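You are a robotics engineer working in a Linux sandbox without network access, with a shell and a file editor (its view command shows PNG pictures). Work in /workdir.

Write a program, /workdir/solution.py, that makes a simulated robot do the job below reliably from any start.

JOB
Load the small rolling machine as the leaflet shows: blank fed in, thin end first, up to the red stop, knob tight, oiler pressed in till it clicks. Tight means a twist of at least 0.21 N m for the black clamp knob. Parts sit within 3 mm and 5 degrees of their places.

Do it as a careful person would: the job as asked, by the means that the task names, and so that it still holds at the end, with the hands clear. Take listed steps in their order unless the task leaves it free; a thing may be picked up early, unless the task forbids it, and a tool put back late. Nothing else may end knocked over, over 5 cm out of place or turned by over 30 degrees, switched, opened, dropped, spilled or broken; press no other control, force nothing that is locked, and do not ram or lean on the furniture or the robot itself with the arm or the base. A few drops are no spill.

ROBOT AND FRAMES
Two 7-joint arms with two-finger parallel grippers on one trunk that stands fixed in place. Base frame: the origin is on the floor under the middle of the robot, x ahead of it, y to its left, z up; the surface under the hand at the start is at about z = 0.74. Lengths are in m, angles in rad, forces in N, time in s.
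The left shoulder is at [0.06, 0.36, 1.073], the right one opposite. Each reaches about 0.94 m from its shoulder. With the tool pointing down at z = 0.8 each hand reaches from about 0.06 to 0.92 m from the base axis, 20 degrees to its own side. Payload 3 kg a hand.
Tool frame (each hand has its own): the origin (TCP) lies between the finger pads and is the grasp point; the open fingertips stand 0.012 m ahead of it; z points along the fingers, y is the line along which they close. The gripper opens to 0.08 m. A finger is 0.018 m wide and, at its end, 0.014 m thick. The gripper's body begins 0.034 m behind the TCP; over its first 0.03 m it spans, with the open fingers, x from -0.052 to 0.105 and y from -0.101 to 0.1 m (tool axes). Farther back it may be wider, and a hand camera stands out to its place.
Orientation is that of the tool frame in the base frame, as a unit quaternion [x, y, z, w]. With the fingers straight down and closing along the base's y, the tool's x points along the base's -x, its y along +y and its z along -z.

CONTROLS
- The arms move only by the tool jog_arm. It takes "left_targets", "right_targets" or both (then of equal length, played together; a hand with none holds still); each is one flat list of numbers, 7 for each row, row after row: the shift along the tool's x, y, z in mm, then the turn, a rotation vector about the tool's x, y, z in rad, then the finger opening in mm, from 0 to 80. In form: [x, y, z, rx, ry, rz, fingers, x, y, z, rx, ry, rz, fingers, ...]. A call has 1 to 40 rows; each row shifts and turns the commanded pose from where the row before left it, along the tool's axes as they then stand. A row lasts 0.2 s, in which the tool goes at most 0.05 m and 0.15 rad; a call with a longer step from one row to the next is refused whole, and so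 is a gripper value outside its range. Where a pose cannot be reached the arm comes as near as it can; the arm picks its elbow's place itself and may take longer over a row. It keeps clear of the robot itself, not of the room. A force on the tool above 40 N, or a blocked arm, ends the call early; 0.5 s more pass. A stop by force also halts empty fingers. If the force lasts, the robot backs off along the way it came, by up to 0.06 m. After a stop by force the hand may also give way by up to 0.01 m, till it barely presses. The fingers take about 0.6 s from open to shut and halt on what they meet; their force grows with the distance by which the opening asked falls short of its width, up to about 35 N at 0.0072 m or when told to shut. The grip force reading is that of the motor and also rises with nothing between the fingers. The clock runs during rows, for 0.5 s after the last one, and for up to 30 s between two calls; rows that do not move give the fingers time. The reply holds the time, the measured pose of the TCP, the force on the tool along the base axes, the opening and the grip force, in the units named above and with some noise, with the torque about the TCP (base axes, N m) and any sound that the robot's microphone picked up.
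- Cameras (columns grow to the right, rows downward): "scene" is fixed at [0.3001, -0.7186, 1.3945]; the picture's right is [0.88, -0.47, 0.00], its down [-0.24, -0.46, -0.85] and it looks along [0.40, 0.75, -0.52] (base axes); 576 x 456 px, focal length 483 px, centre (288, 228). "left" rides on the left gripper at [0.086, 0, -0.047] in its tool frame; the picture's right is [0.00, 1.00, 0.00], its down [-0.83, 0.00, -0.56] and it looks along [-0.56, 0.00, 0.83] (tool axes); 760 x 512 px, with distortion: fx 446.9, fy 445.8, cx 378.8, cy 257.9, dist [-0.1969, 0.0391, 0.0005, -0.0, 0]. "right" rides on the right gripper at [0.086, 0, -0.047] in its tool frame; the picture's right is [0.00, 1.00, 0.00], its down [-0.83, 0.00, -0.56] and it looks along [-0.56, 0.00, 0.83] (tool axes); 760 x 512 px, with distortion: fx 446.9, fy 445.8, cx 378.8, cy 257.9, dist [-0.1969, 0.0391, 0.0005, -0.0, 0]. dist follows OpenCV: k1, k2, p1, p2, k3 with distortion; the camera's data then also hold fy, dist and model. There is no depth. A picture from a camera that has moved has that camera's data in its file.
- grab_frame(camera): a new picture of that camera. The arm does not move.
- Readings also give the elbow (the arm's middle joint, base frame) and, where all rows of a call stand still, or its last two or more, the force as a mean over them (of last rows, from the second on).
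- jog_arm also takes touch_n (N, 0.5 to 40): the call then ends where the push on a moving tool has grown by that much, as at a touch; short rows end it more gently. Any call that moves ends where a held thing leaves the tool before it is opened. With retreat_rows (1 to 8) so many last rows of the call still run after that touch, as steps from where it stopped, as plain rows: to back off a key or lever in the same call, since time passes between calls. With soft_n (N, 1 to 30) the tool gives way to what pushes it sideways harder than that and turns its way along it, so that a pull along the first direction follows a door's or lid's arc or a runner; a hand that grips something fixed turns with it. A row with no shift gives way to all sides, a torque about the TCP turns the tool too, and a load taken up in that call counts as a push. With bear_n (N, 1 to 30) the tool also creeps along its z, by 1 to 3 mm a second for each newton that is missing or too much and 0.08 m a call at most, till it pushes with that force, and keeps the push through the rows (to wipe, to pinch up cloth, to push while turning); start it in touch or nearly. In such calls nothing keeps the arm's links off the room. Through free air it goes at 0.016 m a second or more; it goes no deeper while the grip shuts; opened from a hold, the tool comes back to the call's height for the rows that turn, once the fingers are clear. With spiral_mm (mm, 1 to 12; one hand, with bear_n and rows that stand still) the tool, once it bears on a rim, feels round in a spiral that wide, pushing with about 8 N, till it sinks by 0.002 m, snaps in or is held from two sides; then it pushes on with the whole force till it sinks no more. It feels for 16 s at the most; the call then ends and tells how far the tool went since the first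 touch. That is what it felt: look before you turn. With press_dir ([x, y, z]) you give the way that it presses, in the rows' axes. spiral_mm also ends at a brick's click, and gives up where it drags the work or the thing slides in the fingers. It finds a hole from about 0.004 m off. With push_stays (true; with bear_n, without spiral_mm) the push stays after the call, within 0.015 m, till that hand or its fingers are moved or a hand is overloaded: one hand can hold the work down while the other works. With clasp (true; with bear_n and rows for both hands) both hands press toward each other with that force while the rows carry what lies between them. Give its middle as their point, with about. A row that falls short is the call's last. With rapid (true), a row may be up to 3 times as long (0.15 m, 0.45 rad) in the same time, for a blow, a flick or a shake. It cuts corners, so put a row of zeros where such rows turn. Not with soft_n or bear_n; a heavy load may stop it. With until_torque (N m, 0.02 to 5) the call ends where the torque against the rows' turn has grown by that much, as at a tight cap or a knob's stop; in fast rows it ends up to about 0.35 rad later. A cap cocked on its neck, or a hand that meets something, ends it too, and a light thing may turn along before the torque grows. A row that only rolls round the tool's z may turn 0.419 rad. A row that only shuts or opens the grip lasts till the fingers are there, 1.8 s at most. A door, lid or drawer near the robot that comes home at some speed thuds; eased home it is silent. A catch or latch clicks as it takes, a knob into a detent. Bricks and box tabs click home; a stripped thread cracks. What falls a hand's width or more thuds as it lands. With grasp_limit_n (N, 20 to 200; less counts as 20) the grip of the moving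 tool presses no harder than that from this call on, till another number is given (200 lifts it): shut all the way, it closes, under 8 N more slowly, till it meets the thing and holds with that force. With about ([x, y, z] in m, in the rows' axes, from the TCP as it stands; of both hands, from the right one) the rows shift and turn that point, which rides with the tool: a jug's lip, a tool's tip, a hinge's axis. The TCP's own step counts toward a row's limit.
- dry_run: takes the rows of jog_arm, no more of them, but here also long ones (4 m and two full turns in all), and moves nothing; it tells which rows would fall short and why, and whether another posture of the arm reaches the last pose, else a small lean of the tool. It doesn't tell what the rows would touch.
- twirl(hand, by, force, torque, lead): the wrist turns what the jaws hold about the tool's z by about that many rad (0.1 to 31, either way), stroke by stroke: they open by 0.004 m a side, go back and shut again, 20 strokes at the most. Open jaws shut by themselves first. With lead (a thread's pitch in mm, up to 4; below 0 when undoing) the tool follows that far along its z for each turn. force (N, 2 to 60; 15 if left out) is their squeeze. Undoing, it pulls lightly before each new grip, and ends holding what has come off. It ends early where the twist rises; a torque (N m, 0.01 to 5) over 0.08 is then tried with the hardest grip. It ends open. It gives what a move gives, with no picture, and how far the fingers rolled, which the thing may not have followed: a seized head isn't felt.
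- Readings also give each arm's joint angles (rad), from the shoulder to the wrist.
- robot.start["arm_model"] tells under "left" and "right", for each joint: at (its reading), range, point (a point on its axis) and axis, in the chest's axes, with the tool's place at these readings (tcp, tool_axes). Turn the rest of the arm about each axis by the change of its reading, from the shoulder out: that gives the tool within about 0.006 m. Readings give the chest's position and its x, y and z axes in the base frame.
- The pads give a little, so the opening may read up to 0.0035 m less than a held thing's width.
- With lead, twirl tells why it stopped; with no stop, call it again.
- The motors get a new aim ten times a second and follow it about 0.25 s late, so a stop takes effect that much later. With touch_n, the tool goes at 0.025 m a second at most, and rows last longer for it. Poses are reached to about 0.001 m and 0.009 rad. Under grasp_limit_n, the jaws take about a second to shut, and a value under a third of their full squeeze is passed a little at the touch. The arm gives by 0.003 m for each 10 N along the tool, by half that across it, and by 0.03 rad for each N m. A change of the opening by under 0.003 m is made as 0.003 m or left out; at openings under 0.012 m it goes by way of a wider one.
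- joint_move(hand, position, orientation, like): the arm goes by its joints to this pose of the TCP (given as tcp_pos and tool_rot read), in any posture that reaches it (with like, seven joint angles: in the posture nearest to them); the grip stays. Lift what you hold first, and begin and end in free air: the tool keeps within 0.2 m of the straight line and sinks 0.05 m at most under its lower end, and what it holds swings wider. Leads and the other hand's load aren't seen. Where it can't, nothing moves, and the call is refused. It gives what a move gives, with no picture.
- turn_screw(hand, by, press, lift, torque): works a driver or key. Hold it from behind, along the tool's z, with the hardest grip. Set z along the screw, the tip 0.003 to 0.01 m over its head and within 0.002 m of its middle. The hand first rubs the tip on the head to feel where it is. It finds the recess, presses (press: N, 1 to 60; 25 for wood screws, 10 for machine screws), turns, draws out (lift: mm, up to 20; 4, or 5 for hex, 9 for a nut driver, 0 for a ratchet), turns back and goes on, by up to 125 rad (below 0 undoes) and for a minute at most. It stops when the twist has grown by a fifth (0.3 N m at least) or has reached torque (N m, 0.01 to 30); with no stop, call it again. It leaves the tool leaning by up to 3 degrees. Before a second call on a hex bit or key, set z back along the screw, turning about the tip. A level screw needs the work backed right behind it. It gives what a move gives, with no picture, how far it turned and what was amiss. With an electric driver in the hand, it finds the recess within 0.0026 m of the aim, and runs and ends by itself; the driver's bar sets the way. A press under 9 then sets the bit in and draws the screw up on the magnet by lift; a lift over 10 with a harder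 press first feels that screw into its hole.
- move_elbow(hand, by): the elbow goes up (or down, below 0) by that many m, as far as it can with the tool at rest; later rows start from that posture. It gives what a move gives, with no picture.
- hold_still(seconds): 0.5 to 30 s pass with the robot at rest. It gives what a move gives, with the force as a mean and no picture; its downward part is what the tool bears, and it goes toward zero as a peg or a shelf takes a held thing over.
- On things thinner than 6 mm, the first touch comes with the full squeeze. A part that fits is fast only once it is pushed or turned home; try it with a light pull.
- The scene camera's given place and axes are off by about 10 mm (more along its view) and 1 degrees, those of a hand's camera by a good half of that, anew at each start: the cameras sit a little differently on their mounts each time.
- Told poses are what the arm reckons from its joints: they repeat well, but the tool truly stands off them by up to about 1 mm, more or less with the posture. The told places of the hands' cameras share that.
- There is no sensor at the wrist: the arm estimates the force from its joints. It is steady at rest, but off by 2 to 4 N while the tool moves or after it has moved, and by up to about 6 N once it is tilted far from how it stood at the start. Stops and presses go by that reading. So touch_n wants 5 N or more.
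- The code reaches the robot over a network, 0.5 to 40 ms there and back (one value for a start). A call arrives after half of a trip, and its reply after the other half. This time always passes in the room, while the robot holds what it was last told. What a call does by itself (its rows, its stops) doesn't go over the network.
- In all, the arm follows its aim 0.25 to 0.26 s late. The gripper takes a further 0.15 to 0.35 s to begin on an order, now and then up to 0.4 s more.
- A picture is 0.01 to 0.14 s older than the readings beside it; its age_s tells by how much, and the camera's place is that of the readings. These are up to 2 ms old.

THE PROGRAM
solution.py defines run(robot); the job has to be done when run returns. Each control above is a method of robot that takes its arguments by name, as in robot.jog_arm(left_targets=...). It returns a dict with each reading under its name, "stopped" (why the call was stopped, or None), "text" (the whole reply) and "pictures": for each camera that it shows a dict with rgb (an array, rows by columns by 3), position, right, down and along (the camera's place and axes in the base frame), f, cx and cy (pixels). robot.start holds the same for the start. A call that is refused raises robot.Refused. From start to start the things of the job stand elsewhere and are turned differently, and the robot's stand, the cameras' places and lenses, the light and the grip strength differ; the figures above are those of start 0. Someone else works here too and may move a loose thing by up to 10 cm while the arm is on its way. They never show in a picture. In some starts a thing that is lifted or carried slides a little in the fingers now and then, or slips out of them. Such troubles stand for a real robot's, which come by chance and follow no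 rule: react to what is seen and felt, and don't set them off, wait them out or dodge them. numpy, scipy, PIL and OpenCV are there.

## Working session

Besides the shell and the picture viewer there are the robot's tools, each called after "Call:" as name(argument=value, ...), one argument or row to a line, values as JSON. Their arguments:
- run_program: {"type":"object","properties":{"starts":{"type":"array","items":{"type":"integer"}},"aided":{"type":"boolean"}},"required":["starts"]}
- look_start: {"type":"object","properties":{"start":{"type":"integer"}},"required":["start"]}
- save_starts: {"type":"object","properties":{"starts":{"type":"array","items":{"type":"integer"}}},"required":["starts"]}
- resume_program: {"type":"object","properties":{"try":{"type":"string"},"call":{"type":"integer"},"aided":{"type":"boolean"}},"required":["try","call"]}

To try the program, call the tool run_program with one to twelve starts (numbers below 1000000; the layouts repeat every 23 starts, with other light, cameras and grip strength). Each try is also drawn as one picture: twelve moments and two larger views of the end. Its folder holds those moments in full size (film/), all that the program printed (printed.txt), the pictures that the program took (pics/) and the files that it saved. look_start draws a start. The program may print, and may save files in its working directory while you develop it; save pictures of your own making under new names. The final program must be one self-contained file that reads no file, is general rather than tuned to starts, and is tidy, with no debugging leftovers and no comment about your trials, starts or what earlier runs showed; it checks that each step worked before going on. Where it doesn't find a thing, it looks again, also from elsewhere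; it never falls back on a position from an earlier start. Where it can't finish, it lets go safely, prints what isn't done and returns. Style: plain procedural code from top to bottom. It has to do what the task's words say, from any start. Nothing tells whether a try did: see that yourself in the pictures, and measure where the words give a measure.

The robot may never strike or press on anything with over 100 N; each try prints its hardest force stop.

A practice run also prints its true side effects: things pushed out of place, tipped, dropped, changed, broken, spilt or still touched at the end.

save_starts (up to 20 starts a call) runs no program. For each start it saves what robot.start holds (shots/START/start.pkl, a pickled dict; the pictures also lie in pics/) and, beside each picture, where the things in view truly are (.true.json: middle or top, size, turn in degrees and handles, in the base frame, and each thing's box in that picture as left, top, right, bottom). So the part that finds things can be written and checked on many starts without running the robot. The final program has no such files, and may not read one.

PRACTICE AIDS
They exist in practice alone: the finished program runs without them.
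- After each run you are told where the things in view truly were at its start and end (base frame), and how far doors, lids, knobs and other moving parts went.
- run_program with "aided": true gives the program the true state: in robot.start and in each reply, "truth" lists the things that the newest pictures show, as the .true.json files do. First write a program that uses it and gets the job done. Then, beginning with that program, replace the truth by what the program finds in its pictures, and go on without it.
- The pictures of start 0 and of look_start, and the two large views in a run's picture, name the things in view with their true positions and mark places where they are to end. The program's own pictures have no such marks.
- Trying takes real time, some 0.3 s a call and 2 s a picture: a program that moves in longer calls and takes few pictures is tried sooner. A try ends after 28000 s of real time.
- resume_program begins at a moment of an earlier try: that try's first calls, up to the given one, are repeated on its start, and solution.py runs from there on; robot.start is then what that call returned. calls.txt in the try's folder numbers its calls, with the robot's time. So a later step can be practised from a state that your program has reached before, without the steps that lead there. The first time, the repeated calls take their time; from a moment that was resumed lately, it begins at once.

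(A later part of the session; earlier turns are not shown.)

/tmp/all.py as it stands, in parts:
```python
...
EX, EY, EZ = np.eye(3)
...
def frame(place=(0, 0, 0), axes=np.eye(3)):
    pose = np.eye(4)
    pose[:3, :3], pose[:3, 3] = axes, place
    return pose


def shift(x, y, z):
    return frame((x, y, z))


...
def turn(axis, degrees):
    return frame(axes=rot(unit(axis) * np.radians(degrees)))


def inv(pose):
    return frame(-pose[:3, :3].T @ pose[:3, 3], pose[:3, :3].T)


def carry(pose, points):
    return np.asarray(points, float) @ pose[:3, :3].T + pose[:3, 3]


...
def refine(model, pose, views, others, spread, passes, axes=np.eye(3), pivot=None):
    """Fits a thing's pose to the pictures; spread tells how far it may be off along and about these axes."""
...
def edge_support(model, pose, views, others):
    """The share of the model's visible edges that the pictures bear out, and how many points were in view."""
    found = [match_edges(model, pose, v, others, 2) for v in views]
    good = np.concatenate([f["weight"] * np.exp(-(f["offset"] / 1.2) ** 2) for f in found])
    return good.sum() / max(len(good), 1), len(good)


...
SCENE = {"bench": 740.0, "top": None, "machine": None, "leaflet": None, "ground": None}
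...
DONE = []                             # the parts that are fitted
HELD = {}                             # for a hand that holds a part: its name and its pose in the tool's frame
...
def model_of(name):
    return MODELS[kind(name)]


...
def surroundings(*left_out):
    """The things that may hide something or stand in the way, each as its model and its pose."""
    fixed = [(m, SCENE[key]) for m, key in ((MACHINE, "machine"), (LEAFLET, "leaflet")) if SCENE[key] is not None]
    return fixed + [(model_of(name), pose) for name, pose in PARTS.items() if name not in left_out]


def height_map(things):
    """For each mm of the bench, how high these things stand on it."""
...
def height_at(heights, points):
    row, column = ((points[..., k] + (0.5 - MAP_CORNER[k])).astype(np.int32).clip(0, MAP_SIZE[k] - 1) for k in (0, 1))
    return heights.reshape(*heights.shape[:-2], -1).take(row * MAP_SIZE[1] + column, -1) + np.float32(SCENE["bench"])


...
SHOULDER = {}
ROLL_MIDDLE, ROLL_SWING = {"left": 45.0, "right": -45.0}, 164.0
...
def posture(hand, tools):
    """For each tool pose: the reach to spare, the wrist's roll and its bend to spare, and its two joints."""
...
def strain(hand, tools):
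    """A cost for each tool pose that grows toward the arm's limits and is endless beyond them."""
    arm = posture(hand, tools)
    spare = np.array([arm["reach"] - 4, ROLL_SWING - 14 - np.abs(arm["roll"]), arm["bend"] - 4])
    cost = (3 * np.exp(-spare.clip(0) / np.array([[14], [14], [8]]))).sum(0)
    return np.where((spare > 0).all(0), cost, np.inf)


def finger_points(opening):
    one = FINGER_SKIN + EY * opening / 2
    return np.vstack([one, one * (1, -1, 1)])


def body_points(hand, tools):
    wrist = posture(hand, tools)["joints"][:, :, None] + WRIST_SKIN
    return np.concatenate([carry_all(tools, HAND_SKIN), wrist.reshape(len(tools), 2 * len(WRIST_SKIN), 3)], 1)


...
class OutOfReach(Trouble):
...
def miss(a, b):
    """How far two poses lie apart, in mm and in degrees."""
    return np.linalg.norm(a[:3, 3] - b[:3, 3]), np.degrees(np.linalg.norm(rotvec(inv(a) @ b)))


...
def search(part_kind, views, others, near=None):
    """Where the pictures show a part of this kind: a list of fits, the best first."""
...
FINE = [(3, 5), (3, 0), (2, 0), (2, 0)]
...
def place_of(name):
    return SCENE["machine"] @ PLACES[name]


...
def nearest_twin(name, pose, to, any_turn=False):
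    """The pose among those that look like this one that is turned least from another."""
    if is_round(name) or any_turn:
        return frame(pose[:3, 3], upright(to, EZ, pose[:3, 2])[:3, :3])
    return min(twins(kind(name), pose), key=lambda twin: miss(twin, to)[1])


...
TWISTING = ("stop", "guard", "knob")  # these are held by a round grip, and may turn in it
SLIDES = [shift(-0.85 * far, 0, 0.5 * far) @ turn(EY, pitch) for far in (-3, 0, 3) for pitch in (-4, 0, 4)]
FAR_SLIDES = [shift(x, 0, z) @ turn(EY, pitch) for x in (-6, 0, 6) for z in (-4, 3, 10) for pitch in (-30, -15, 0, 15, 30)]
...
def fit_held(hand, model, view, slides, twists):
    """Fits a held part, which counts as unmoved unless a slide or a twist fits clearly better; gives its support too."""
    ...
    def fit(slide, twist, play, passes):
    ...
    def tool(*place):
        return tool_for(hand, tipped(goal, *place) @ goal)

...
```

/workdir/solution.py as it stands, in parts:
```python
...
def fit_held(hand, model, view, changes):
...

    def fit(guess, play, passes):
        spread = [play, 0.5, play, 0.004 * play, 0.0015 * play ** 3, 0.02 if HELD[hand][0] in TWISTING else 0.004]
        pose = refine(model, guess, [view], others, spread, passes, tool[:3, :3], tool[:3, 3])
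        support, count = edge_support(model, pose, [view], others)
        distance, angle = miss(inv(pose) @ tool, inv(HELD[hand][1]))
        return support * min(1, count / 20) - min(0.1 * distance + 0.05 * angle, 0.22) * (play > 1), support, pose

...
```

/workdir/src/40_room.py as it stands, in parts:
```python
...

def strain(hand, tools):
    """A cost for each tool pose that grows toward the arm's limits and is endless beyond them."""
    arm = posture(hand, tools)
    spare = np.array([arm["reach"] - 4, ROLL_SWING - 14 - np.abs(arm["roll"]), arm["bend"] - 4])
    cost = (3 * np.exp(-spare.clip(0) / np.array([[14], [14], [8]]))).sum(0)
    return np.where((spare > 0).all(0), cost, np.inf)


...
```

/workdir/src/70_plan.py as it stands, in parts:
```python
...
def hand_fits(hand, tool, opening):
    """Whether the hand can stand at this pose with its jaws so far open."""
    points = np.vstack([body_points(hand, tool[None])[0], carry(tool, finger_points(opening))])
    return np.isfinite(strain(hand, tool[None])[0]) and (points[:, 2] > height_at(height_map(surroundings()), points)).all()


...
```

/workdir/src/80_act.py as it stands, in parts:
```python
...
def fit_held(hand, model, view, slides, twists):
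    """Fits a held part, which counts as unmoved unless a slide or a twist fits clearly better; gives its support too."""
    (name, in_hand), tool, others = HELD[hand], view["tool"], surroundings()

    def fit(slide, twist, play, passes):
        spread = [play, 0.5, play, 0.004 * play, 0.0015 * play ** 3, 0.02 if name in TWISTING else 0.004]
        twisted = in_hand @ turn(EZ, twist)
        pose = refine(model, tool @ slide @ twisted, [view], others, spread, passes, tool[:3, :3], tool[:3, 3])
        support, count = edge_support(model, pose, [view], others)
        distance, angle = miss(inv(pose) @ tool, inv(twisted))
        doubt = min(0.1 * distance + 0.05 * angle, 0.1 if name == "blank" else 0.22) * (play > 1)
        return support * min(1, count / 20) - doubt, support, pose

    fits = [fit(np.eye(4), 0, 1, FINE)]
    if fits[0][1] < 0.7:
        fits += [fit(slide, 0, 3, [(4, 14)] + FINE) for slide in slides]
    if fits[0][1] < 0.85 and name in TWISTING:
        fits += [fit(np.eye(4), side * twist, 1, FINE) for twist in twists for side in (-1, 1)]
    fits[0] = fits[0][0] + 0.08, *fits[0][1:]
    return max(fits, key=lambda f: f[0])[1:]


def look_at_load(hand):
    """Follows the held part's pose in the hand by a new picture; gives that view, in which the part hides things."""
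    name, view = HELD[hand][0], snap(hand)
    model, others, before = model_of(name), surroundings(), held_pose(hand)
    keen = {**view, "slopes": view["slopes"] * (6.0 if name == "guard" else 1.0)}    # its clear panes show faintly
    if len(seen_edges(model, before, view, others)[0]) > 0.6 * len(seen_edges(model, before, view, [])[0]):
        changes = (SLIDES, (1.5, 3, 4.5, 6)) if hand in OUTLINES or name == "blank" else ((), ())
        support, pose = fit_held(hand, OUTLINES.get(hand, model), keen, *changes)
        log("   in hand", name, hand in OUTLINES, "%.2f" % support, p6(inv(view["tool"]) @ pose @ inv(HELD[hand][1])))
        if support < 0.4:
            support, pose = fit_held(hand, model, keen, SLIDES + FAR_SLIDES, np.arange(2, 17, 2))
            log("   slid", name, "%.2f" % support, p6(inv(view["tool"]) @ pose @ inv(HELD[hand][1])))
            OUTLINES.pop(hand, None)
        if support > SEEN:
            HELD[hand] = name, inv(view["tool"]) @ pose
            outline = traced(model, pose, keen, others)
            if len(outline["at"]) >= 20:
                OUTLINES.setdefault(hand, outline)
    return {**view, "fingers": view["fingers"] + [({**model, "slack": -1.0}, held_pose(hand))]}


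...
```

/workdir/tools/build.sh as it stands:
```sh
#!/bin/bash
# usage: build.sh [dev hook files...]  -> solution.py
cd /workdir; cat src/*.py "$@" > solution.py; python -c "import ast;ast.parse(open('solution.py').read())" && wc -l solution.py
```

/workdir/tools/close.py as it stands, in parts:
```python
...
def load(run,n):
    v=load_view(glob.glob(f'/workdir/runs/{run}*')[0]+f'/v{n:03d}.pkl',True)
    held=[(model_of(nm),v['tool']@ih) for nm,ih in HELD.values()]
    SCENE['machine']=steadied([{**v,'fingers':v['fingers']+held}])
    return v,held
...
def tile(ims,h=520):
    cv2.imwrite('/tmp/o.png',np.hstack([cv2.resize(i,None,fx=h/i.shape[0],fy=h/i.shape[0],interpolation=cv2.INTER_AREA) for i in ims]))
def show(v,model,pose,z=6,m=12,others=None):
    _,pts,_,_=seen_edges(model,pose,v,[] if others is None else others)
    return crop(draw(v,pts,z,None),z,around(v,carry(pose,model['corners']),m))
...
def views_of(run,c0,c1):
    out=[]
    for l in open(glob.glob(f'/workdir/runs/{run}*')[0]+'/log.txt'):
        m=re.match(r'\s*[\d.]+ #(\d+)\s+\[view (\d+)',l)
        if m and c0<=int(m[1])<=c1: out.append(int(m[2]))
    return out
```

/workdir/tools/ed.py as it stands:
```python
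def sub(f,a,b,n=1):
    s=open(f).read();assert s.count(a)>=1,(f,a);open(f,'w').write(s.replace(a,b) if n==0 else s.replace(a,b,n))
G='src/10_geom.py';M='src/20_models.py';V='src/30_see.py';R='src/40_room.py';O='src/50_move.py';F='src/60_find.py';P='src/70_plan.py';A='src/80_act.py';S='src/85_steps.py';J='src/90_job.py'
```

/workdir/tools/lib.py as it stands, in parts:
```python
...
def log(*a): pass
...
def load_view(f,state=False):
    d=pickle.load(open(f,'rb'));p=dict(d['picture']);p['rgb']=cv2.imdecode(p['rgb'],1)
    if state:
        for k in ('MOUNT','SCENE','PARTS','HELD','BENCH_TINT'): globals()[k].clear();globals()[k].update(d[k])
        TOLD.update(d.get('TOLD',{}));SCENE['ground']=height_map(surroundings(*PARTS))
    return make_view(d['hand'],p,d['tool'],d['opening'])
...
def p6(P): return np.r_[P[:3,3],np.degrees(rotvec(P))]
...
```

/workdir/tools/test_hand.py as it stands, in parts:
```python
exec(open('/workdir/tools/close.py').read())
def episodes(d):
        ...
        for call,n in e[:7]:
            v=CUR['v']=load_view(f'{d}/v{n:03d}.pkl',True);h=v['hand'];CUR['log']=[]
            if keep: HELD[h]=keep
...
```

```bash
cd /workdir && time python tools/test_hand.py 056 058_start91 058_start92 058_start85 058_start86; tools/lg 049_start73 "===== guard" 170 | head -70
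```

```text
056_start77 stop 0.90 0.97 0.87 0.84 0.85 TOTAL [ 0.3  0.1 -0.6  0.   0.  -1.2]
056_start77 bush #112 0.80[-0.9  0.1  0.2  0.  -0.   0. ] 0.81 0.80 0.90 TOTAL [-0.8  0.   0.1 -0.   0.  -0. ]
056_start77 oiler #348 0.39/0.73[-3.   0.2 -0.8 -0.1 -4.4  0. ] 0.77 TOTAL [-3.1  0.2 -0.8 -0.1 -4.4  0. ]
056_start77 oiler #376 0.76[-0.2  0.3 -1.4 -0.   0.   0. ] 0.90 0.78 0.87 TOTAL [-0.   0.2 -1.5 -0.   0.   0. ]
056_start78 bush 0.64 0.78 #170 0.48[-0.5  0.   1.  -0.  -0.   0. ] TOTAL [-0.2 -0.1  0.9  0.  -0.  -0. ]
056_start78 guard 0.73 0.92 0.82 0.81 #565 0.84[-0.1  0.   0.1 -0.6  0.9 -0.1] TOTAL [-0.1 -0.2  0.2 -0.8  1.  -0.3]
056_start79 bush 0.61 0.79 0.75 #212 0.74[ 0.9 -0.   0.8 -0.2 -8.4  0. ] 0.73 0.60 TOTAL [ 1.  -0.1  0.9 -0.1 -8.4  0. ]
056_start79 oiler #458 0.25/0.25[0. 0. 0. 0. 0. 0.] #461 0.25/0.25[0. 0. 0. 0. 0. 0.] TOTAL [0. 0. 0. 0. 0. 0.]
056_start80 front rest #32 0.69[ 0.1  0.  -0.8  0.1  0.  -0.1] 0.80 0.84 0.79 0.75 TOTAL [ 0.2 -0.1 -0.7 -0.   0.  -0.1]
056_start80 bush #112 0.69[ 0.2  0.  -1.   0.  -0.  -0.1] 0.79 0.74 TOTAL [ 0.2  0.  -0.9 -0.  -0.  -0.1]
056_start81 rear rest #81 0.48[-0.3 -0.9  0.6 -0.  -0.  -0. ] 0.79 TOTAL [-0.3 -0.9  0.6 -0.  -0.  -0. ]
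056_start82 front rest 0.71 0.94 #36 0.80[-0.1 -0.   1.2 -0.6 -4.2 -0.1] 0.81 0.81 TOTAL [-0.  -0.2  1.2 -0.4 -4.2  0. ]
056_start82 guard 0.69 #423 0.27/0.27[ 0. -0.  0.  0.  0.  0.] #425 0.26/0.26[ 0. -0.  0.  0.  0.  0.] #429 0.25/0.25[ 0. -0.  0.  0.  0.  0.] #435 0.28/0.28[ 0. -0.  0.  0.  0.  0.] TOTAL [ 0.2 -0.  -0.1 -0.1  0.  -0.2]
056_start83 bush #165 0.77[-1.  -0.1  0.  -0.  -0.  -0. ] 0.80 0.78 0.65 TOTAL [-1.  -0.1  0.2  0.  -0.  -0. ]
056_start84 bush #113 0.62[-0.8 -0.2 -0.2  0.  -0.   0. ] 0.76 0.69 0.79 TOTAL [-0.8 -0.2 -0.2 -0.   0.  -0. ]
056_start84 guard 0.77 0.84 #152 0.86[ 0.1  0.   3.9  0.3 -0.1 -0.1] 0.86 TOTAL [-0.3  0.   3.9  0.1 -0.   0.2]
058_start91 stop #85 0.83[ 0.9  0.1 -0.7 -0.1  0.  -0.5] 0.92 0.85 0.86 0.82 TOTAL [ 0.9  0.1 -0.7 -0.1  0.  -0.7]
058_start91 bush 0.73 0.69 0.82 #124 0.32/0.26[-0. -0.  0.  0.  0.  0.] TOTAL [-0.7  0.1 -0.3 -0.  -0.  -0. ]
058_start91 blank 0.76 #179 0.76[-0.   0.1  2.1  0.  -0.  -0. ] 0.78 TOTAL [-0.  -0.1  2.6  0.  -0.   0.1]
058_start92 stop #85 0.82[ 0.9 -0.  -0.7  0.2  0.  -2.1] 0.89 0.80 0.84 0.80 TOTAL [ 0.9  0.  -0.8  0.2  0.1 -2.2]
 707.0 #386 ===== guard call 386
 707.0 #386 chain 1 1
 707.0 #386 plan guard via None guard None direct inf detour 12.3
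 720.5 #389 again guard 0.72 [827. -312.88 740.14 0. 0.01 19.57] [1.59 0.05]
 724.4 #392 down None [-0.19 -0.24 -0.13 0.17 0.24 0.07] [-0.4 1.5 -0.7]
 726.4 #393 grip 23.3 24 30.1 [-0.7 1.5 -0.7]
 728.1 #395 in hand guard 0.64 0.65 [1.19 -0.08 0.81 -0.11 0.03 -0.08] [1.13 -0.09 0.86 -0.14 0.15 -0.05]
 732.4 #397 in hand guard 0.62 0.63 [0.16 0.05 -0.1 -0.18 0.01 -0.12] [0.13 0.05 -0.08 -0.19 0.05 -0.1]
 732.4 #397 machine [-0.13 0.31 -0.73] [0. 0.01 -0.06]
 732.4 #397 off [24.69 0.37]
 736.1 #401 in hand guard 0.63 0.63 [0.04 -0.03 -0.04 -0.06 0. 0.] [0.04 -0.03 -0.04 -0.06 0. 0.]
 736.1 #401 machine [-0.02 0.65 -1.04] [0. 0.01 -0.08]
 736.1 #401 off [1.14 0.14]
 744.5 #407 again guard 0.66 [652.81 -252.83 739.52 0.08 0.2 89.63] [0.35 0.21]
 744.5 #407 plan guard via None guard left direct 7.7 detour inf
 757.5 #410 again guard 0.73 [652.86 -253.54 739.49 0.07 0.2 89.85] [0.71 0.22]
 761.1 #413 down None [0.07 0.15 -0.73 0.03 0.18 0.27] [-1.3 1. -0.6]
 762.7 #414 grip 23.3 24 30.2 [-1.1 0.5 -0.7]
 764.4 #416 in hand guard 0.72 0.72 [0.32 0.15 -0.73 0.14 0.03 -0.13] [0.28 0.14 -0.73 0.14 0.09 -0.14]
 769.8 #418 in hand guard 0.68 0.68 [-0.03 -0.05 0.02 -0.01 0. 0.02] [-0.02 -0.04 0.03 -0.02 -0.07 0.03]
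 769.8 #418 machine [-0.35 -0.15 0.04] [0.01 0.02 0.01]
 769.8 #418 off [85.75 0.27]
 775.9 #422 in hand guard 0.19 0.20 [-0.03 -0.01 0.36 -0.05 0. 0.24] [0.01 -0.07 0.42 -0.04 0.5 0.47]
 775.9 #422 slid guard 0.33 [-8.57 -0.45 8.41 -0.18 12.53 1.34]
 775.9 #422 machine [-0.45 -0.25 0.07] [0.05 0.03 -0.]
 775.9 #422 off [1.09 0.4]
 781.6 #424 tip 0 [1.49 -0.83 -0.05 -0.13 -0.58 0.] [-2.1 2.5 -0.8]
 782.7 #426 in hand guard 0.19 0.19 [-0.33 -0.04 0.55 -0.03 -0. 0.28] [-0.32 -0.06 0.56 -0.01 0.12 0.46]
 782.7 #426 slid guard 0.29 [-1.9 0.18 1.23 -0.2 13.37 1.25]
 788.1 #428 tip -1 [1.54 -0.27 0.52 -0.03 -0.27 -0.05] [-0.5 2.9 3.1]
 789.2 #430 in hand guard 0.19 0.18 [-0.04 0.02 0.31 -0.14 0.02 0.08] [-0.15 0.01 0.43 -0.16 0.43 0.18]
 789.2 #430 slid guard 0.28 [-2.46 0.31 1.91 -0.2 14.25 1.09]
 794.5 #432 tip 1 [1.27 -0.52 0.42 -0.15 -0.33 0.03] [-0.6 1.7 -0.4]
 795.6 #434 in hand guard 0.19 0.19 [-0.25 0.06 0.44 -0.2 0.01 -0.05] [-0.4 0.07 0.55 -0.16 0.15 0.]
 795.6 #434 slid guard 0.29 [-3.35 -0.2 2.59 -0.13 14.19 1.27]
 801.1 #436 tip -2 [1.37 -0.63 0.33 -0.15 -0.33 0.03] [-0.8 1.2 -0.4]
 802.2 #438 in hand guard 0.19 0.19 [0.02 -0.02 0.3 -0.13 0. 0.2] [-0.37 0.04 0.55 -0.16 0.03 0.41]
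 802.2 #438 slid guard 0.30 [-3.8 -0.29 2.95 -0.28 13.68 1.37]
 807.5 #440 tip 2 [1.57 -0.34 0.11 -0.15 -0.33 0.03] [0. 2. 0.]
 808.6 #442 in hand guard 0.19 0.19 [-0.24 0. 0.47 -0.06 -0.01 0.34] [-0.39 0.01 0.59 -0.1 -0.06 0.27]
 808.6 #442 slid guard 0.28 [-4.02 0.05 3.55 -0.07 15.56 0.87]
 814.3 #444 tip -0.5 [1.74 -0.81 0.43 -0.24 -0.37 -0.14] [-0.4 0.8 -0.1]
 815.4 #446 in hand guard 0.18 0.19 [0.21 -0.09 0.16 0.06 -0.01 0.56] [-0.68 0.03 0.72 -0.11 -0.9 0.44]
 815.4 #446 slid guard 0.29 [-3.58 -0.02 2.91 -0.25 14.42 1.24]
 820.8 #448 tip 0.5 [2.09 -0.73 0.03 -0.19 -0.49 0.01] [-1.5 2. 0.]
 821.9 #450 in hand guard 0.19 0.18 [0.37 0.02 0.04 -0.2 0.01 -0.21] [0.28 0.01 0.12 -0.18 0.19 -0.13]
 821.9 #450 slid guard 0.29 [-2.45 0.07 1.72 -0.26 13.4 1.58]
 827.4 #452 tip -1.5 [1.95 -0.67 0.22 -0.26 -0.37 -0.04] [-0.2 0.8 -0.3]
 828.5 #454 in hand guard 0.19 0.19 [-0.08 -0.01 0.39 -0.12 0. 0.22] [-0.3 0.01 0.54 -0.13 0.03 0.36]
 828.5 #454 slid guard 0.28 [-3.68 -0.23 2.93 -0.29 13.98 1.4]
 833.6 #456 tip 1.5 [2.28 -0.29 0.1 -0.17 -0.48 -0.09] [-1.4 1.7 4.5]
 834.7 #458 in hand guard 0.19 0.19 [-0.09 -0.01 0.4 -0.11 -0. 0.01] [-0.05 -0.01 0.37 -0.13 -0.07 0.05]
 834.7 #458 slid guard 0.29 [-3.63 -0.54 2.6 -0.3 12.69 1.94]
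 840.2 #460 tip -3 [2.09 -0.22 0.29 -0.19 -0.49 0.01] [-0.4 2.8 -0.6]
 841.3 #462 in hand guard 0.18 0.18 [0.33 -0.03 0.11 -0.15 0.01 0.16] [0.17 -0.02 0.27 -0.17 0.4 0.25]
 841.3 #462 slid guard 0.29 [-3.44 0.23 2.92 -0.31 14.56 1.34]
 846.4 #464 tip 3 [0.78 -1.33 0.46 -0.3 -0.29 0.02] [-1.2 1.8 -0.7]
 847.5 #466 in hand guard 0.17 0.17 [-0.21 0.01 0.48 -0.12 0. 0.32] [-0.39 -0.01 0.61 -0.1 -0.24 0.38]
 847.5 #466 slid guard 0.28 [-4.66 -0.17 4.07 -0.13 15.64 1.16]
 847.5 #466 TROUBLE the guard does not go into its slots
 847.5 #466 ===== guard call 466
 855.4 #468 in hand guard 0.19 0.18 [0.46 -0.06 0.03 -0.09 0. 0.07] [0.46 -0.07 0.04 -0.08 0.09 0.11]
 855.4 #468 slid guard 0.28 [-5.26 -0.96 4.15 -0.19 13.73 1.88]
 863.4 #470 in hand guard 0.14 0.14 [0.46 -0.03 0.02 -0.13 0. 0.5] [0.48 -0.06 0.06 -0.11 0.26 0.77]
 863.4 #470 slid guard 0.30 [-1.11 0.33 0.34 -0.34 11.18 2.51]
 863.4 #470 machine [-0.57 -0.3 0.34] [-0. 0. -0.01]
 863.4 #470 off [22.34 0.38]
 869.4 #474 in hand guard 0.14 0.14 [0.39 -0.03 0.08 -0.13 0. 0.52] [0.93 -0.13 -0.24 -0.09 0.31 1.06]
 869.4 #474 slid guard 0.30 [-1.37 0.1 0.49 -0.36 11.12 2.53]
 869.4 #474 machine [-0.45 -0.35 0.4] [-0. 0. -0.01]
real	2m4.857s
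user	1m57.362s
sys	0m2.488s
```

```bash
cd /workdir && cat tools/close.py; tools/lg 056_start82 "===== guard" 170 | head -40;  tools/lg 056_start84 "#13[0-9]" 170 | head -40
```

```text
exec(open('/workdir/tools/lib.py').read())
def draw(v,pts,z,box,im=None,col=(255,0,255)):
    if im is None: im=cv2.resize((v['rgb'].clip(0,255)/255)**0.7*255,None,fx=z,fy=z,interpolation=cv2.INTER_CUBIC).clip(0,255).astype(np.uint8)[:,:,::-1].copy()
    for a in project(v,pts)[0]: cv2.circle(im,tuple(np.round(((a+0.5)*z-0.5)*16).astype(int)),26,col,-1,cv2.LINE_AA,4)
    return im
def crop(im,z,box): return im[max(0,box[1]*z):box[3]*z,max(0,box[0]*z):box[2]*z]
def load(run,n):
    v=load_view(glob.glob(f'/workdir/runs/{run}*')[0]+f'/v{n:03d}.pkl',True)
    held=[(model_of(nm),v['tool']@ih) for nm,ih in HELD.values()]
    SCENE['machine']=steadied([{**v,'fingers':v['fingers']+held}])
    return v,held
def around(v,pts,m=12):
    p=project(v,pts)[0];return [int(x) for x in (*np.maximum(p.min(0)-m,0),*np.minimum(p.max(0)+m,(760,512)))]
def tile(ims,h=520):
    cv2.imwrite('/tmp/o.png',np.hstack([cv2.resize(i,None,fx=h/i.shape[0],fy=h/i.shape[0],interpolation=cv2.INTER_AREA) for i in ims]))
def show(v,model,pose,z=6,m=12,others=None):
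    _,pts,_,_=seen_edges(model,pose,v,[] if others is None else others)
    return crop(draw(v,pts,z,None),z,around(v,carry(pose,model['corners']),m))
import re
def views_of(run,c0,c1):
    out=[]
    for l in open(glob.glob(f'/workdir/runs/{run}*')[0]+'/log.txt'):
        m=re.match(r'\s*[\d.]+ #(\d+)\s+\[view (\d+)',l)
        if m and c0<=int(m[1])<=c1: out.append(int(m[2]))
    return out
 681.9 #389 ===== guard call 389
 681.9 #389 chain 1 1
 681.9 #389 plan guard via None guard None direct inf detour 10.9
 693.6 #392 again guard 0.59 [762.8 -341.23 740.05 -0.02 -0.01 141.75] [0.92 0.18]
 697.5 #395 down None [0.1 -0.45 0.25 -0.02 0.01 -0.38] [0.5 -2. 0.8]
 699.4 #396 grip 23.400000000000002 24 41.9 [0.2 -1.7 0.1]
 699.4 #397 in hand guard False 0.59 [-0. -0.08 0.16 0.01 0. 0.45]
 702.4 #400 in hand guard True 0.88 [0.02 -0.02 -0.02 -0.02 -0. -0.01]
 706.1 #402 in hand guard True 0.81 [0.04 -0.03 -0.03 -0.03 0.01 -0.04]
 706.1 #402 machine [0.01 -0.43 0.12] [-0.02 0. 0.09]
 706.1 #402 off [24.22 0.13]
 709.3 #406 in hand guard True 0.85 [-0.01 -0.03 0.01 0. 0.01 0.01]
 709.3 #406 machine [-0.1 -0.52 0.34] [-0.02 0. 0.08]
 709.3 #406 off [0.88 0.19]
 716.7 #412 again guard 0.64 [648.28 -176.17 740.17 0.04 0. 90.23] [0.23 0.03]
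 716.7 #412 plan guard via None guard left direct 5.9 detour inf
 727.3 #415 again guard 0.63 [648.52 -174.99 740.29 0.04 0.01 90.22] [1.22 0.01]
 730.9 #418 down None [0.71 -0.2 0.04 0.03 0.23 0.16] [-1.4 1.5 0.9]
 732.7 #419 grip 23.400000000000002 24 42.1 [-1.9 1.4 0.9]
 732.7 #420 in hand guard False 0.56 [0.18 -0.02 -0.11 -0.07 -0. -0.19]
 735.8 #423 in hand guard True 0.12 [0.3 -0.13 0.78 0.09 -0. 0.18]
 735.8 #423 slid guard 0.61 [2.95 -0.04 8.02 0.06 -0.06 0.28]
 744.3 #425 in hand guard True 0.78 [0.02 -0.06 0.04 -0.01 0.02 0.01]
 744.3 #425 machine [0.16 0.5 0.32] [-0. -0. 0.01]
 744.3 #425 off [84.84 0.2]
 750.0 #429 in hand guard True 0.74 [-0.04 0.13 0.04 0.02 0.02 0.03]
 750.0 #429 machine [0.06 0.85 0.54] [-0.01 -0. 0.01]
 750.0 #429 off [0.61 0.17]
 752.5 #431 tip 0 [-0.33 -0.23 -3.56 -0.05 0.14 -0.12] [0.7 0.6 -1.1]
 754.6 #432 level [0.39 3.23 9.49 -0.02 -0.27 -0.06] [-0.1 0.1 -2.3]
 755.7 #433 righted [0.79 0.78 4.7 0.22 -0.31 -0.08] [-1.8 -0.4 -2.1]
 757.6 #434 home False short -0.0 [-1.8 -1.8 4.9]
 757.6 #435 in hand guard True 0.78 [0.02 0.01 0.01 0.01 0.02 -0.01]
 757.6 #435 left at [-0.52 -0.07 -0.02 0.08 0.05 0.] [-1.8 -1.8 4.9]
 763.0 #440 watch guard 0.69 [0.65 -0.05 -0.18 -0.09 -0.11 0.03]
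 763.0 #440 ===== finish guard call 440
 800.6 #458 inspect front rest 0.73 [0.3 0.2]
 800.6 #458 inspect rear rest 0.75 [0.2 0.3]
 800.6 #458 inspect stop 0.42 [3.3 4.3]
 800.6 #458 inspect bush 0.62 [0.7 0.8]
```

```bash
cd /workdir && cat > /tmp/d1.py <<'EOF'
exec(open('/workdir/tools/close.py').read())
d=glob.glob('/workdir/runs/056_start82*')[0]
n=views_of('056_start82',423,423)[0]
v=load_view(f'{d}/v{n:03d}.pkl',True);h=v['hand']
name,ih=HELD[h];tool=v['tool'];others=surroundings();model=model_of(name)
for gain in (1,3,6):
    view={**v,'slopes':v['slopes']*gain}
    res=[]
    for s in [np.eye(4)]+SLIDES+FAR_SLIDES:
        play=3
        spread = [play, 0.5, play, 0.004 * play, 0.0015 * play ** 3, 0.02]
        pose=refine(model,tool@s@ih,[view],others,spread,[(4,14)]+FINE,tool[:3,:3],tool[:3,3])
        res.append((edge_support(model,pose,[view],others),p6(inv(tool)@pose@inv(ih))))
    print(gain,edge_support(model,tool@ih,[view],others))
    for r in sorted(res,key=lambda r:-r[0][0])[:5]: print('  ',np.round(r[0],2),r[1])
    print('   true',edge_support(model,tool@shift(2.95,0,8.02)@ih,[view],others))
tile([show(v,model,tool@ih,2),show(v,model,tool@shift(2.95,0,8.02)@ih,2)],500)
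EOF
python /tmp/d1.py
```

```text
1 (np.float64(0.08059561013713601), 638)
   [  0.61 644.  ] [ 2.95 -0.04  8.02  0.06 -0.06  0.28]
   [  0.42 637.  ] [ 3.8   0.06  6.38  0.33 -1.45  0.05]
   [  0.41 637.  ] [ 4.    0.06  6.15  0.35 -1.37  0.09]
   [  0.3 666. ] [-3.62  0.43 11.54 -0.84  2.23  0.24]
   [  0.26 629.  ] [1.8  0.1  4.76 0.78 2.08 1.34]
   true (np.float64(0.479112820982283), 646)
3 (np.float64(0.1442424301642576), 638)
   [  0.7 644. ] [ 2.95 -0.03  8.01  0.06 -0.04  0.28]
   [  0.46 642.  ] [ 3.84  0.02  6.36  0.33 -1.4   0.06]
   [  0.42 629.  ] [ 4.83 -0.17  5.27  0.53 -0.98  0.36]
   [  0.32 666.  ] [-3.82  0.36 11.76 -0.75  2.16  0.29]
   [  0.29 630.  ] [1.1  0.17 5.52 0.62 1.88 1.14]
   true (np.float64(0.5475919844753132), 646)
6 (np.float64(0.18293498230506747), 638)
   [  0.74 644.  ] [ 2.95 -0.02  8.02  0.06 -0.04  0.28]
   [  0.49 640.  ] [ 3.81  0.07  6.39  0.36 -1.38  0.08]
   [  0.35 667.  ] [-3.95  0.46 11.89 -0.68  2.14  0.34]
   [  0.34 627.  ] [5.82 0.01 4.58 0.18 0.81 0.52]
   [  0.32 633.  ] [1.01 0.14 5.63 0.57 1.86 1.1 ]
   true (np.float64(0.5800327179548769), 646)
```

View /tmp/o.png

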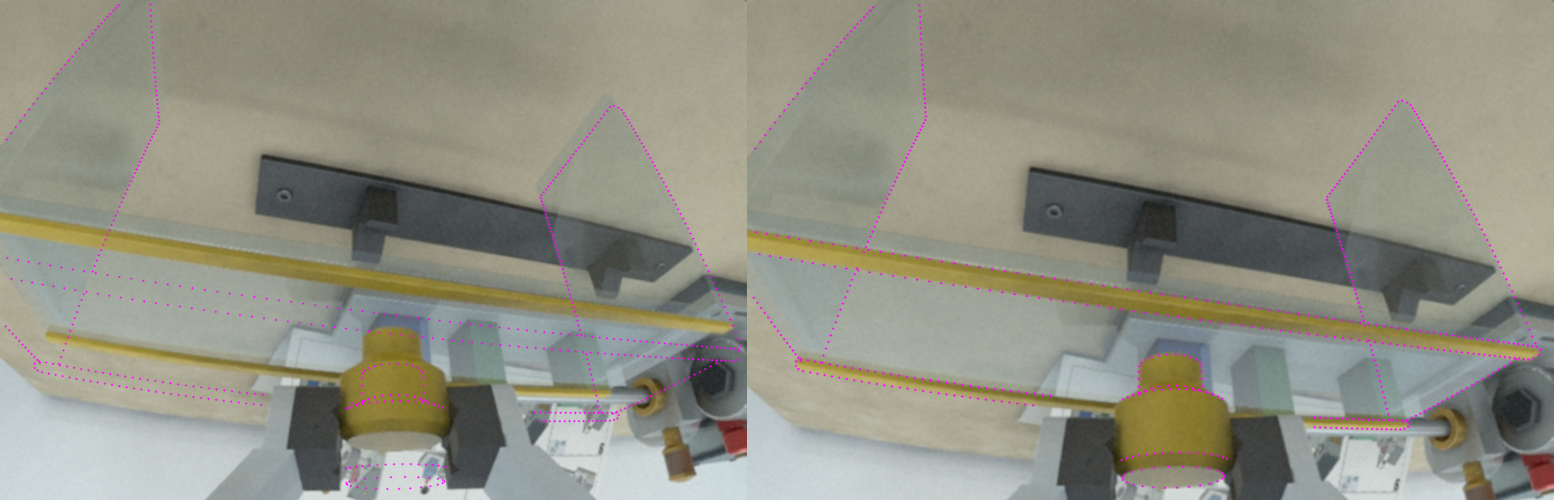

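```bash
cd /workdir && python - <<'EOF'
exec(open('tools/ed.py').read())
sub(A,'''    def fit(slide, twist, play, passes):
        spread = [play, 0.5, play, 0.004 * play, 0.0015 * play ** 3, 0.02 if name in TWISTING else 0.004]
        twisted = in_hand @ turn(EZ, twist)
        pose = refine(model, tool @ slide @ twisted, [view], others, spread, passes, tool[:3, :3], tool[:3, 3])
        support, count = edge_support(model, pose, [view], others)
        distance, angle = miss(inv(pose) @ tool, inv(twisted))
''','''    def fit(guess, play, passes):
        spread = [play, 0.5, play, 0.004 * play, 0.0015 * play ** 3, 0.02 if name in TWISTING else 0.004]
        pose = refine(model, guess, [view], others, spread, passes, tool[:3, :3], tool[:3, 3])
        support, count = edge_support(model, pose, [view], others)
        distance, angle = miss(inv(pose) @ tool, inv(in_hand))
''')
sub(A,'''    fits = [fit(np.eye(4), 0, 1, FINE)]
    if fits[0][1] < 0.7:
        fits += [fit(slide, 0, 3, [(4, 14)] + FINE) for slide in slides]
    if fits[0][1] < 0.85 and name in TWISTING:
        fits += [fit(np.eye(4), side * twist, 1, FINE) for twist in twists for side in (-1, 1)]
''','''    fits = [fit(tool @ in_hand, 1, FINE)]
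    if fits[0][1] < 0.7:
        fits += [fit(tool @ slide @ in_hand, 3, [(4, 14)] + FINE) for slide in slides]
        fits += [fit(pose, 3, [(4, 8)] + FINE) for *_, pose in sorted(fits[1:], key=lambda f: -f[1])[:4]]
    if fits[0][1] < 0.85 and name in TWISTING:
        fits += [fit(tool @ in_hand @ turn(EZ, side * twist), 1, FINE) for twist in twists for side in (-1, 1)]
''')
sub(A,'''        if support < 0.4:
            support, pose = fit_held(hand, model, keen, SLIDES + FAR_SLIDES, np.arange(2, 17, 2))
''','''        if support < 0.4:
            sags = [frame(-far * view["tool"][2, :3] * (1, 0, 1)) for far in range(2, 15, 2)]
            support, pose = fit_held(hand, model, keen, SLIDES + FAR_SLIDES + sags, range(2, 17, 2))
''')
EOF
time python tools/test_hand.py 056_start82 056_start79 056_start84 058_start87 058_start88 049_start73;  tools/lg 056_start84 "" 170 | grep -A25 -m1 "again guard"
```

```text
056_start82 front rest 0.71 0.94 #36 0.81[ 0.  -0.1  1.2 -1.  -4.3 -0.1] 0.80 0.81 TOTAL [-0.  -0.3  1.2 -0.7 -4.2 -0.1]
056_start82 guard 0.69 #423 0.27/0.74[ 2.9 -0.   8.   0.1 -0.   0.3] 0.78 0.74 0.78 TOTAL [ 3.1  0.   8.  -0.   0.   0.1]
056_start79 bush 0.61 0.79 0.75 #212 0.74[ 0.9 -0.1  0.8 -0.2 -8.5  0.1] 0.74 0.62 TOTAL [ 1.  -0.1  0.9 -0.2 -8.5  0. ]
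056_start79 oiler #458 0.25/0.25[0. 0. 0. 0. 0. 0.] #461 0.25/0.25[0. 0. 0. 0. 0. 0.] TOTAL [0. 0. 0. 0. 0. 0.]
056_start84 bush #113 0.62[-0.8 -0.2 -0.2  0.  -0.   0. ] 0.76 0.69 0.79 TOTAL [-0.8 -0.2 -0.2 -0.   0.  -0. ]
056_start84 guard 0.77 0.84 #152 0.86[ 0.1  0.   3.9  0.4 -0.  -0.1] 0.86 TOTAL [-0.4  0.   3.9  0.2 -0.   0.2]
058_start87 front rest 0.86 0.81 #36 0.68[ 1.5  0.1  0.1 -0.   0.   0. ] 0.68 0.82 TOTAL [ 1.6  0.   0.   0.   0.  -0. ]
058_start87 guard 0.78 0.94 #452 0.92[ 0.4 -0.1 -0.2  2.7  0.2  3.6] #502 0.92[ 0.   0.2  0.2  1.5 -0.   1.2] 0.86 0.85 TOTAL [ 0.8 -0.  -0.3  4.2  0.1  4.9]
058_start87 guard 0.76 0.86 0.81 0.84 #542 0.80[ 0.1  0.   0.9 -1.4 -0.1 -4.3] 0.83 0.76 TOTAL [ 0.  -0.1  0.6 -1.8  0.  -5. ]
058_start88 bush 0.64 0.76 #139 0.75[-0.1 -0.1  0.1  0.2 -4.7 -0.1] TOTAL [ 0.3 -0.  -0.6  0.2 -4.7 -0. ]
058_start88 guard 0.69 0.82 #415 0.71[ 0.1 -0.9  0.5  1.9 -0.2  3.2] 0.67 #427 0.67[ 0.2  0.9 -0.3  0.2  0.2  0.8] 0.64 0.65 TOTAL [ 0.5 -0.1  0.1  2.4  0.2  4.5]
049_start73 pusher #192 0.83[ 0.9 -0.1  0.1 -0.1  0.  -0. ] 0.92 0.91 0.80 TOTAL [ 0.7 -0.1  0.4 -0.  -0.  -0. ]
049_start73 guard #395 0.73[ 1.2 -0.1  0.7 -0.2  0.1 -0.1] 0.84 0.85 TOTAL [ 1.3 -0.   0.7 -0.2  0.1 -0.1]
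049_start73 guard 0.82 0.85 #422 0.78[-0.1 -0.   0.2 -1.3 -0.2  3.8] 0.80 0.81 0.81 0.79 TOTAL [ 0.3  0.1 -0.6 -1.4 -0.3  3.9]
 251.8 #142 again guard 0.73 [779.95 -346.5 740.75 0.01 0.02 64.84] [0.23 0.05]
 255.6 #145 down None [-0.8 -0.51 -0.15 0.27 0.02 -0.25] [0.4 3.1 1.6]
 257.4 #146 grip 23.400000000000002 24 24.6 [0.2 3.2 1.7]
 257.4 #147 in hand guard False 0.69 [-0.41 0.02 -0.04 -0.19 0.03 0.28]
 260.4 #150 in hand guard True 0.87 [0.04 0. -0.02 0.02 -0.01 0.01]
 263.2 #152 in hand guard True 0.88 [0.03 0.01 3.96 0.29 -0.03 -0.11]
 263.2 #152 machine [0.13 0.31 0.3] [0. 0. -0.02]
 263.2 #152 off [20.51 0.58]
 266.6 #156 in hand guard True 0.89 [-0.01 0.01 0.01 0.03 0. 0.]
 266.6 #156 machine [0.15 0.42 0.4] [-0. 0.01 -0.04]
 266.6 #156 off [0.9 0.2]
 274.2 #162 again guard 0.72 [762.16 -442.83 740.68 -0.25 -0.18 30.08] [0.77 0.01]
 274.2 #162 plan blank via None blank right direct 7.5 detour inf
 283.5 #164 again blank 0.72 [635.51 -277.21 747.11 13.21 -120.68 -120.68] [2.05 0.01]
 286.4 #166 again blank 0.50 [635.44 -277.3 747.08 13.24 -120.66 -120.66] [0.12 0.03]
 290.5 #169 down None [1.15 -0.03 -1.03 0.14 0.05 -0.18] [1.4 0.3 3.5]
 291.8 #170 grip 13.4 14 24.8 [0.2 1.5 3.]
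 294.9 #172 ~ jog_arm stopped in row 5 (right hand): the held thing left the tool; the commanded pose is now the measured one []
 294.9 #172 TROUBLE the blank has slipped out of the fingers
 294.9 #172 ===== blank call 172
 311.5 #181 review pusher 0.80 [0.2 0.]
 311.5 #181 review knob 0.56 [0.1 1.]
 311.5 #181 find blank 0.75 620 [637.99 -278.48 747.8 13.38 -120.58 -120.59]
 311.5 #181 chain 1 2
 311.5 #181 plan blank via None blank right direct 10.3 detour 26.8
 347.2 #183 again blank 0.79 [637.73 -278.21 747.11 13.33 -120.61 -120.61] [0.79 0.05]
real	1m12.879s
user	1m11.145s
sys	0m1.092s
```

```bash
cd /workdir && tools/lg 056_start79 "===== oiler" 170 | head -40; cat > /tmp/d1.py <<'EOF'
exec(open('/workdir/tools/close.py').read())
ims=[]
for n in views_of('056_start79',457,461):
    v,held=load('056_start79',n)
    if held: ims.append(show(v,*held[0],4,40))
tile(ims,400)
EOF
python /tmp/d1.py
```

```text
 802.8 #448 ===== oiler call 448
 802.8 #448 chain 1 3
 802.8 #448 plan oiler via None oiler None direct inf detour 16.7
 824.4 #451 again oiler 0.54 [723.68 -107.22 751.78 16.43 118.82 118.88] [0.93 0.42]
 826.9 #453 again oiler 0.58 [723.84 -107.36 751.82 15.96 119.11 119.14] [0.1 0.48]
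 831.0 #456 down None [1.01 0.45 0.12 -0.09 -0.19 -0.07] [0. 1.4 0.5]
 832.6 #457 grip 45.1 46 31.2 [0.2 1. 0.6]
 832.6 #458 in hand oiler False 0.25 [-0.41 0.71 -0.05 -0. -0. 0.05]
 832.6 #458 slid oiler 0.25 [-0.41 0.71 -0.05 -0. -0. 0.05]
 837.3 #461 in hand oiler False 0.25 [-0.03 0.7 0.25 0.04 0. 0.04]
 837.3 #461 slid oiler 0.25 [-0.03 0.7 0.25 0.04 0. 0.04]
 867.5 #477 find oiler 0.49 230 [637.8 424.89 752.69 10.26 122.27 122.28]
 867.5 #477 plan oiler via None oiler left direct 7.0 detour inf
 887.9 #479 again oiler 0.52 [637.8 424.88 752.61 9.81 122.51 122.51] [0.19 0.44]
 890.3 #481 again oiler 0.59 [637.91 424.75 752.18 10.04 122.38 122.39] [0.49 0.23]
 893.8 #484 down None [0.25 -0.2 -0.95 -0.26 -0.07 0.37] [-1.7 1.8 0.4]
 895.1 #485 grip 22.9 24 30.7 [-2.1 1.8 0.5]
 895.1 #486 in hand oiler False 0.65 [-0.31 -0.09 0.33 -0.03 -0. 0.04]
 898.1 #489 in hand oiler True 0.91 [0.02 0.15 -0.01 0.01 0. -0.03]
 903.1 #491 in hand oiler True 0.86 [-0.12 -0.03 0.13 0.02 -0. -0.02]
 903.1 #491 machine [-0.22 0.33 0.88] [0.01 -0. 0.02]
 903.1 #491 off [23.43 0.26]
 906.3 #495 in hand oiler True 0.88 [-0.06 0.06 0.04 0.02 -0. -0.03]
 906.3 #495 machine [0.05 0.42 0.72] [0.01 0. 0.03]
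 906.3 #495 off [0.75 0.14]
 908.7 #497 peck [0 0] False in 5.6 [0.7 -0.33 3.39 0.18 -0.03 -0.1] [-3.1 2.4 0.1]
 911.2 #498 ~ jog_arm heard: snap ['heard']
 911.2 #498 left at [1.08 0.07 0.76 -0.15 -0.66 0.05] [-6.2 4.1 21.6]
 916.3 #503 watch oiler 0.60 [0.58 0.18 0.65 0.15 -0.62 -0.01]
 916.3 #503 ===== finish oiler call 503
 916.3 #503 ===== guard call 503
 916.3 #503 chain 1 1
 916.3 #503 plan guard via None guard None direct inf detour 10.4
 927.4 #506 again guard 0.80 [678.53 -322.47 740.12 0.31 0.01 30.31] [0.43 0.06]
 931.0 #509 down None [0.19 0.55 -0.08 -0.05 0.05 0.02] [-1.5 2.7 1.2]
 932.3 #510 grip 23.400000000000002 24 30.8 [-1.4 2.7 1.5]
 932.3 #511 in hand guard False 0.68 [-0.35 -0.06 -0.26 0.3 0.05 -0.01]
 935.3 #514 in hand guard True 0.98 [-0.01 0. -0. 0. 0. 0.]
 938.9 #516 in hand guard True 0.91 [-0.01 -0.05 0.03 -0.02 -0.03 -0.02]
 938.9 #516 machine [0.19 0.93 0.31] [0. -0. 0.02]
```

View /tmp/o.png

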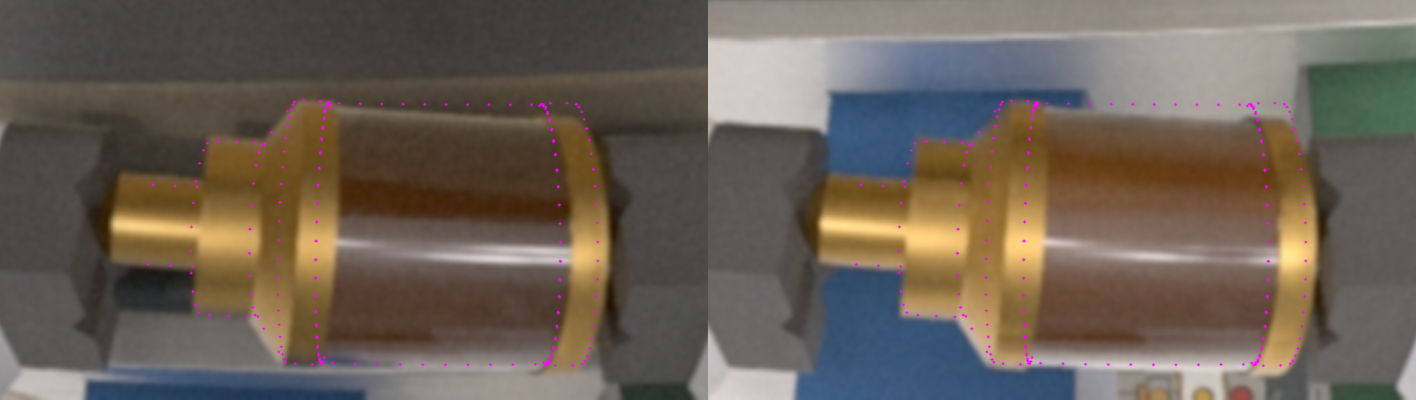

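```bash
cd /workdir && tools/lg 058_start91 "===== guard" 170 | head -30; cat > /tmp/d1.py <<'EOF'
exec(open('/workdir/tools/close.py').read())
d=glob.glob('/workdir/runs/058_start91*')[0]
import re
for l in open(d+'/log.txt'):
    if 'slid too far' in l: c=int(re.search(r'#(\d+)',l)[1])
n=views_of('058_start91',c-1,c)[-1]
v=load_view(f'{d}/v{n:03d}.pkl',True);h=v['hand']
st=pickle.load(open(f'{d}/v{n:03d}.pkl','rb'));SHOULDER.update(st['SHOULDER']);DONE[:]=st['DONE']
name,ih=HELD[h]
goal=nearest_twin(name,place_of(name),v['tool']@ih)
tool=goal@inv(ih)
print(h,p6(tool),{k:np.round(x,1) for k,x in posture(h,tool[None]).items() if k!='joints'},strain(h,tool[None]))
for op in (32,38,48):
    points = np.vstack([body_points(h, tool[None])[0], carry(tool, finger_points(op))])
    g=points[:,2]-height_at(height_map(surroundings()), points);print(op,g.min(),carry(inv(tool),points[g.argmin()]),carry(inv(SCENE['machine']),points[g.argmin()]))
EOF
python /tmp/d1.py
```

```text
 761.2 #372 ===== guard call 372
 761.2 #372 chain 1 1
 761.2 #372 plan guard via None guard right direct 9.8 detour 12.4
 768.5 #374 again guard 0.57 [840.19 -385.15 740.26 -0. -0.01 -40.9] [0.6 0.01]
 772.5 #377 down None [-0.27 -0.1 0.34 -0.13 0.13 0.07] [-0.8 0.3 2.3]
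 773.9 #378 grip 23.5 24 31.9 [-0.7 0.3 2.1]
 773.9 #379 in hand guard False 0.50 [0.29 -0.02 -0.17 0.15 0.08 -0.04]
 777.0 #382 in hand guard True 0.93 [0.03 0.01 -0.03 -0.01 -0. -0.01]
 781.9 #384 in hand guard True 0.92 [-0.06 0.02 0.06 0.01 0.02 0.01]
 781.9 #384 machine [0.25 0.87 -0.89] [-0. 0. 0.]
 781.9 #384 off [86.81 0.09]
 781.9 #384 TROUBLE the guard has slid too far in the fingers
 781.9 #384 ===== guard call 384
 784.3 #386 in hand guard True 0.92 [-0.05 0. 0.03 0.01 0. 0.02]
 784.3 #386 put back 0 0
 790.4 #388 in hand guard True 0.83 [-0.09 -0.01 0.13 -0.01 0.02 0.03]
 790.4 #388 machine [0.14 1. -0.47] [-0.01 0. 0.01]
 790.4 #388 off [24.55 0.14]
 793.7 #392 in hand guard True 0.80 [-0.04 -0.04 0.04 -0.01 0.01 -0.03]
 793.7 #392 machine [0.1 1.22 -0.32] [-0.01 0. 0.02]
 793.7 #392 off [1.15 0.12]
 801.3 #398 again guard 0.61 [665.35 -360.36 740.51 -0.03 0.02 -150.15] [0.83 0.13]
 801.3 #398 chain 1 1
 801.3 #398 plan guard via None guard right direct 9.8 detour 12.2
 806.3 #400 again guard 0.66 [665.61 -360.06 740.13 -0.02 0.02 -150.02] [0.54 0.12]
 810.3 #403 down None [0.1 -0.65 -0.25 -0.15 0.17 0.01] [1.9 1.3 1.5]
 811.8 #404 grip 23.2 24 31.8 [1.6 1.1 1.5]
 811.8 #405 in hand guard False 0.48 [0.13 -0.08 -0.2 0.11 0.03 0.09]
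 815.0 #408 in hand guard True 0.82 [0. 0.01 -0.01 -0. -0.01 0.]
 817.2 #409 ~ jog_arm stopped in row 5 (right hand): the held thing left the tool; the commanded pose is now the measured one []
right [785.38 144.92 874.68 -76.44 132.35  20.62] {'stretch': array([714.8]), 'reach': array([4.6]), 'roll': array([12.6]), 'bend': array([74.6])} [2.87]
32 16.955373239321375 [ 9. 30. 12.] [-26.55  58.12 120.01]
38 16.427180917351848 [ 9. 33. 12.] [-29.14  59.62 120.02]
48 15.367905302610893 [ 9. 38. 12.] [-33.48  62.12 120.03]
```

```bash
cd /workdir && python - <<'EOF'
exec(open('tools/ed.py').read())
sub(R,'''def strain(hand, tools):
    """A cost for each tool pose that grows toward the arm's limits and is endless beyond them."""
    arm = posture(hand, tools)
    spare = np.array([arm["reach"] - 4, ROLL_SWING - 14 - np.abs(arm["roll"]), arm["bend"] - 4])
''','''def strain(hand, tools, caution=1.0):
    """A cost for each tool pose that grows toward the arm's limits and is endless close to them."""
    arm = posture(hand, tools)
    spare = np.array([arm["reach"], ROLL_SWING - np.abs(arm["roll"]), arm["bend"]]) - caution * np.array([[4], [14], [4]])
''')
sub(P,'''    return np.isfinite(strain(hand, tool[None])[0]) and (points''','''    return np.isfinite(strain(hand, tool[None], 0.3)[0]) and (points''')
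EOF
tools/build.sh dev/hook_log.py
```

```text
2545 solution.py
```

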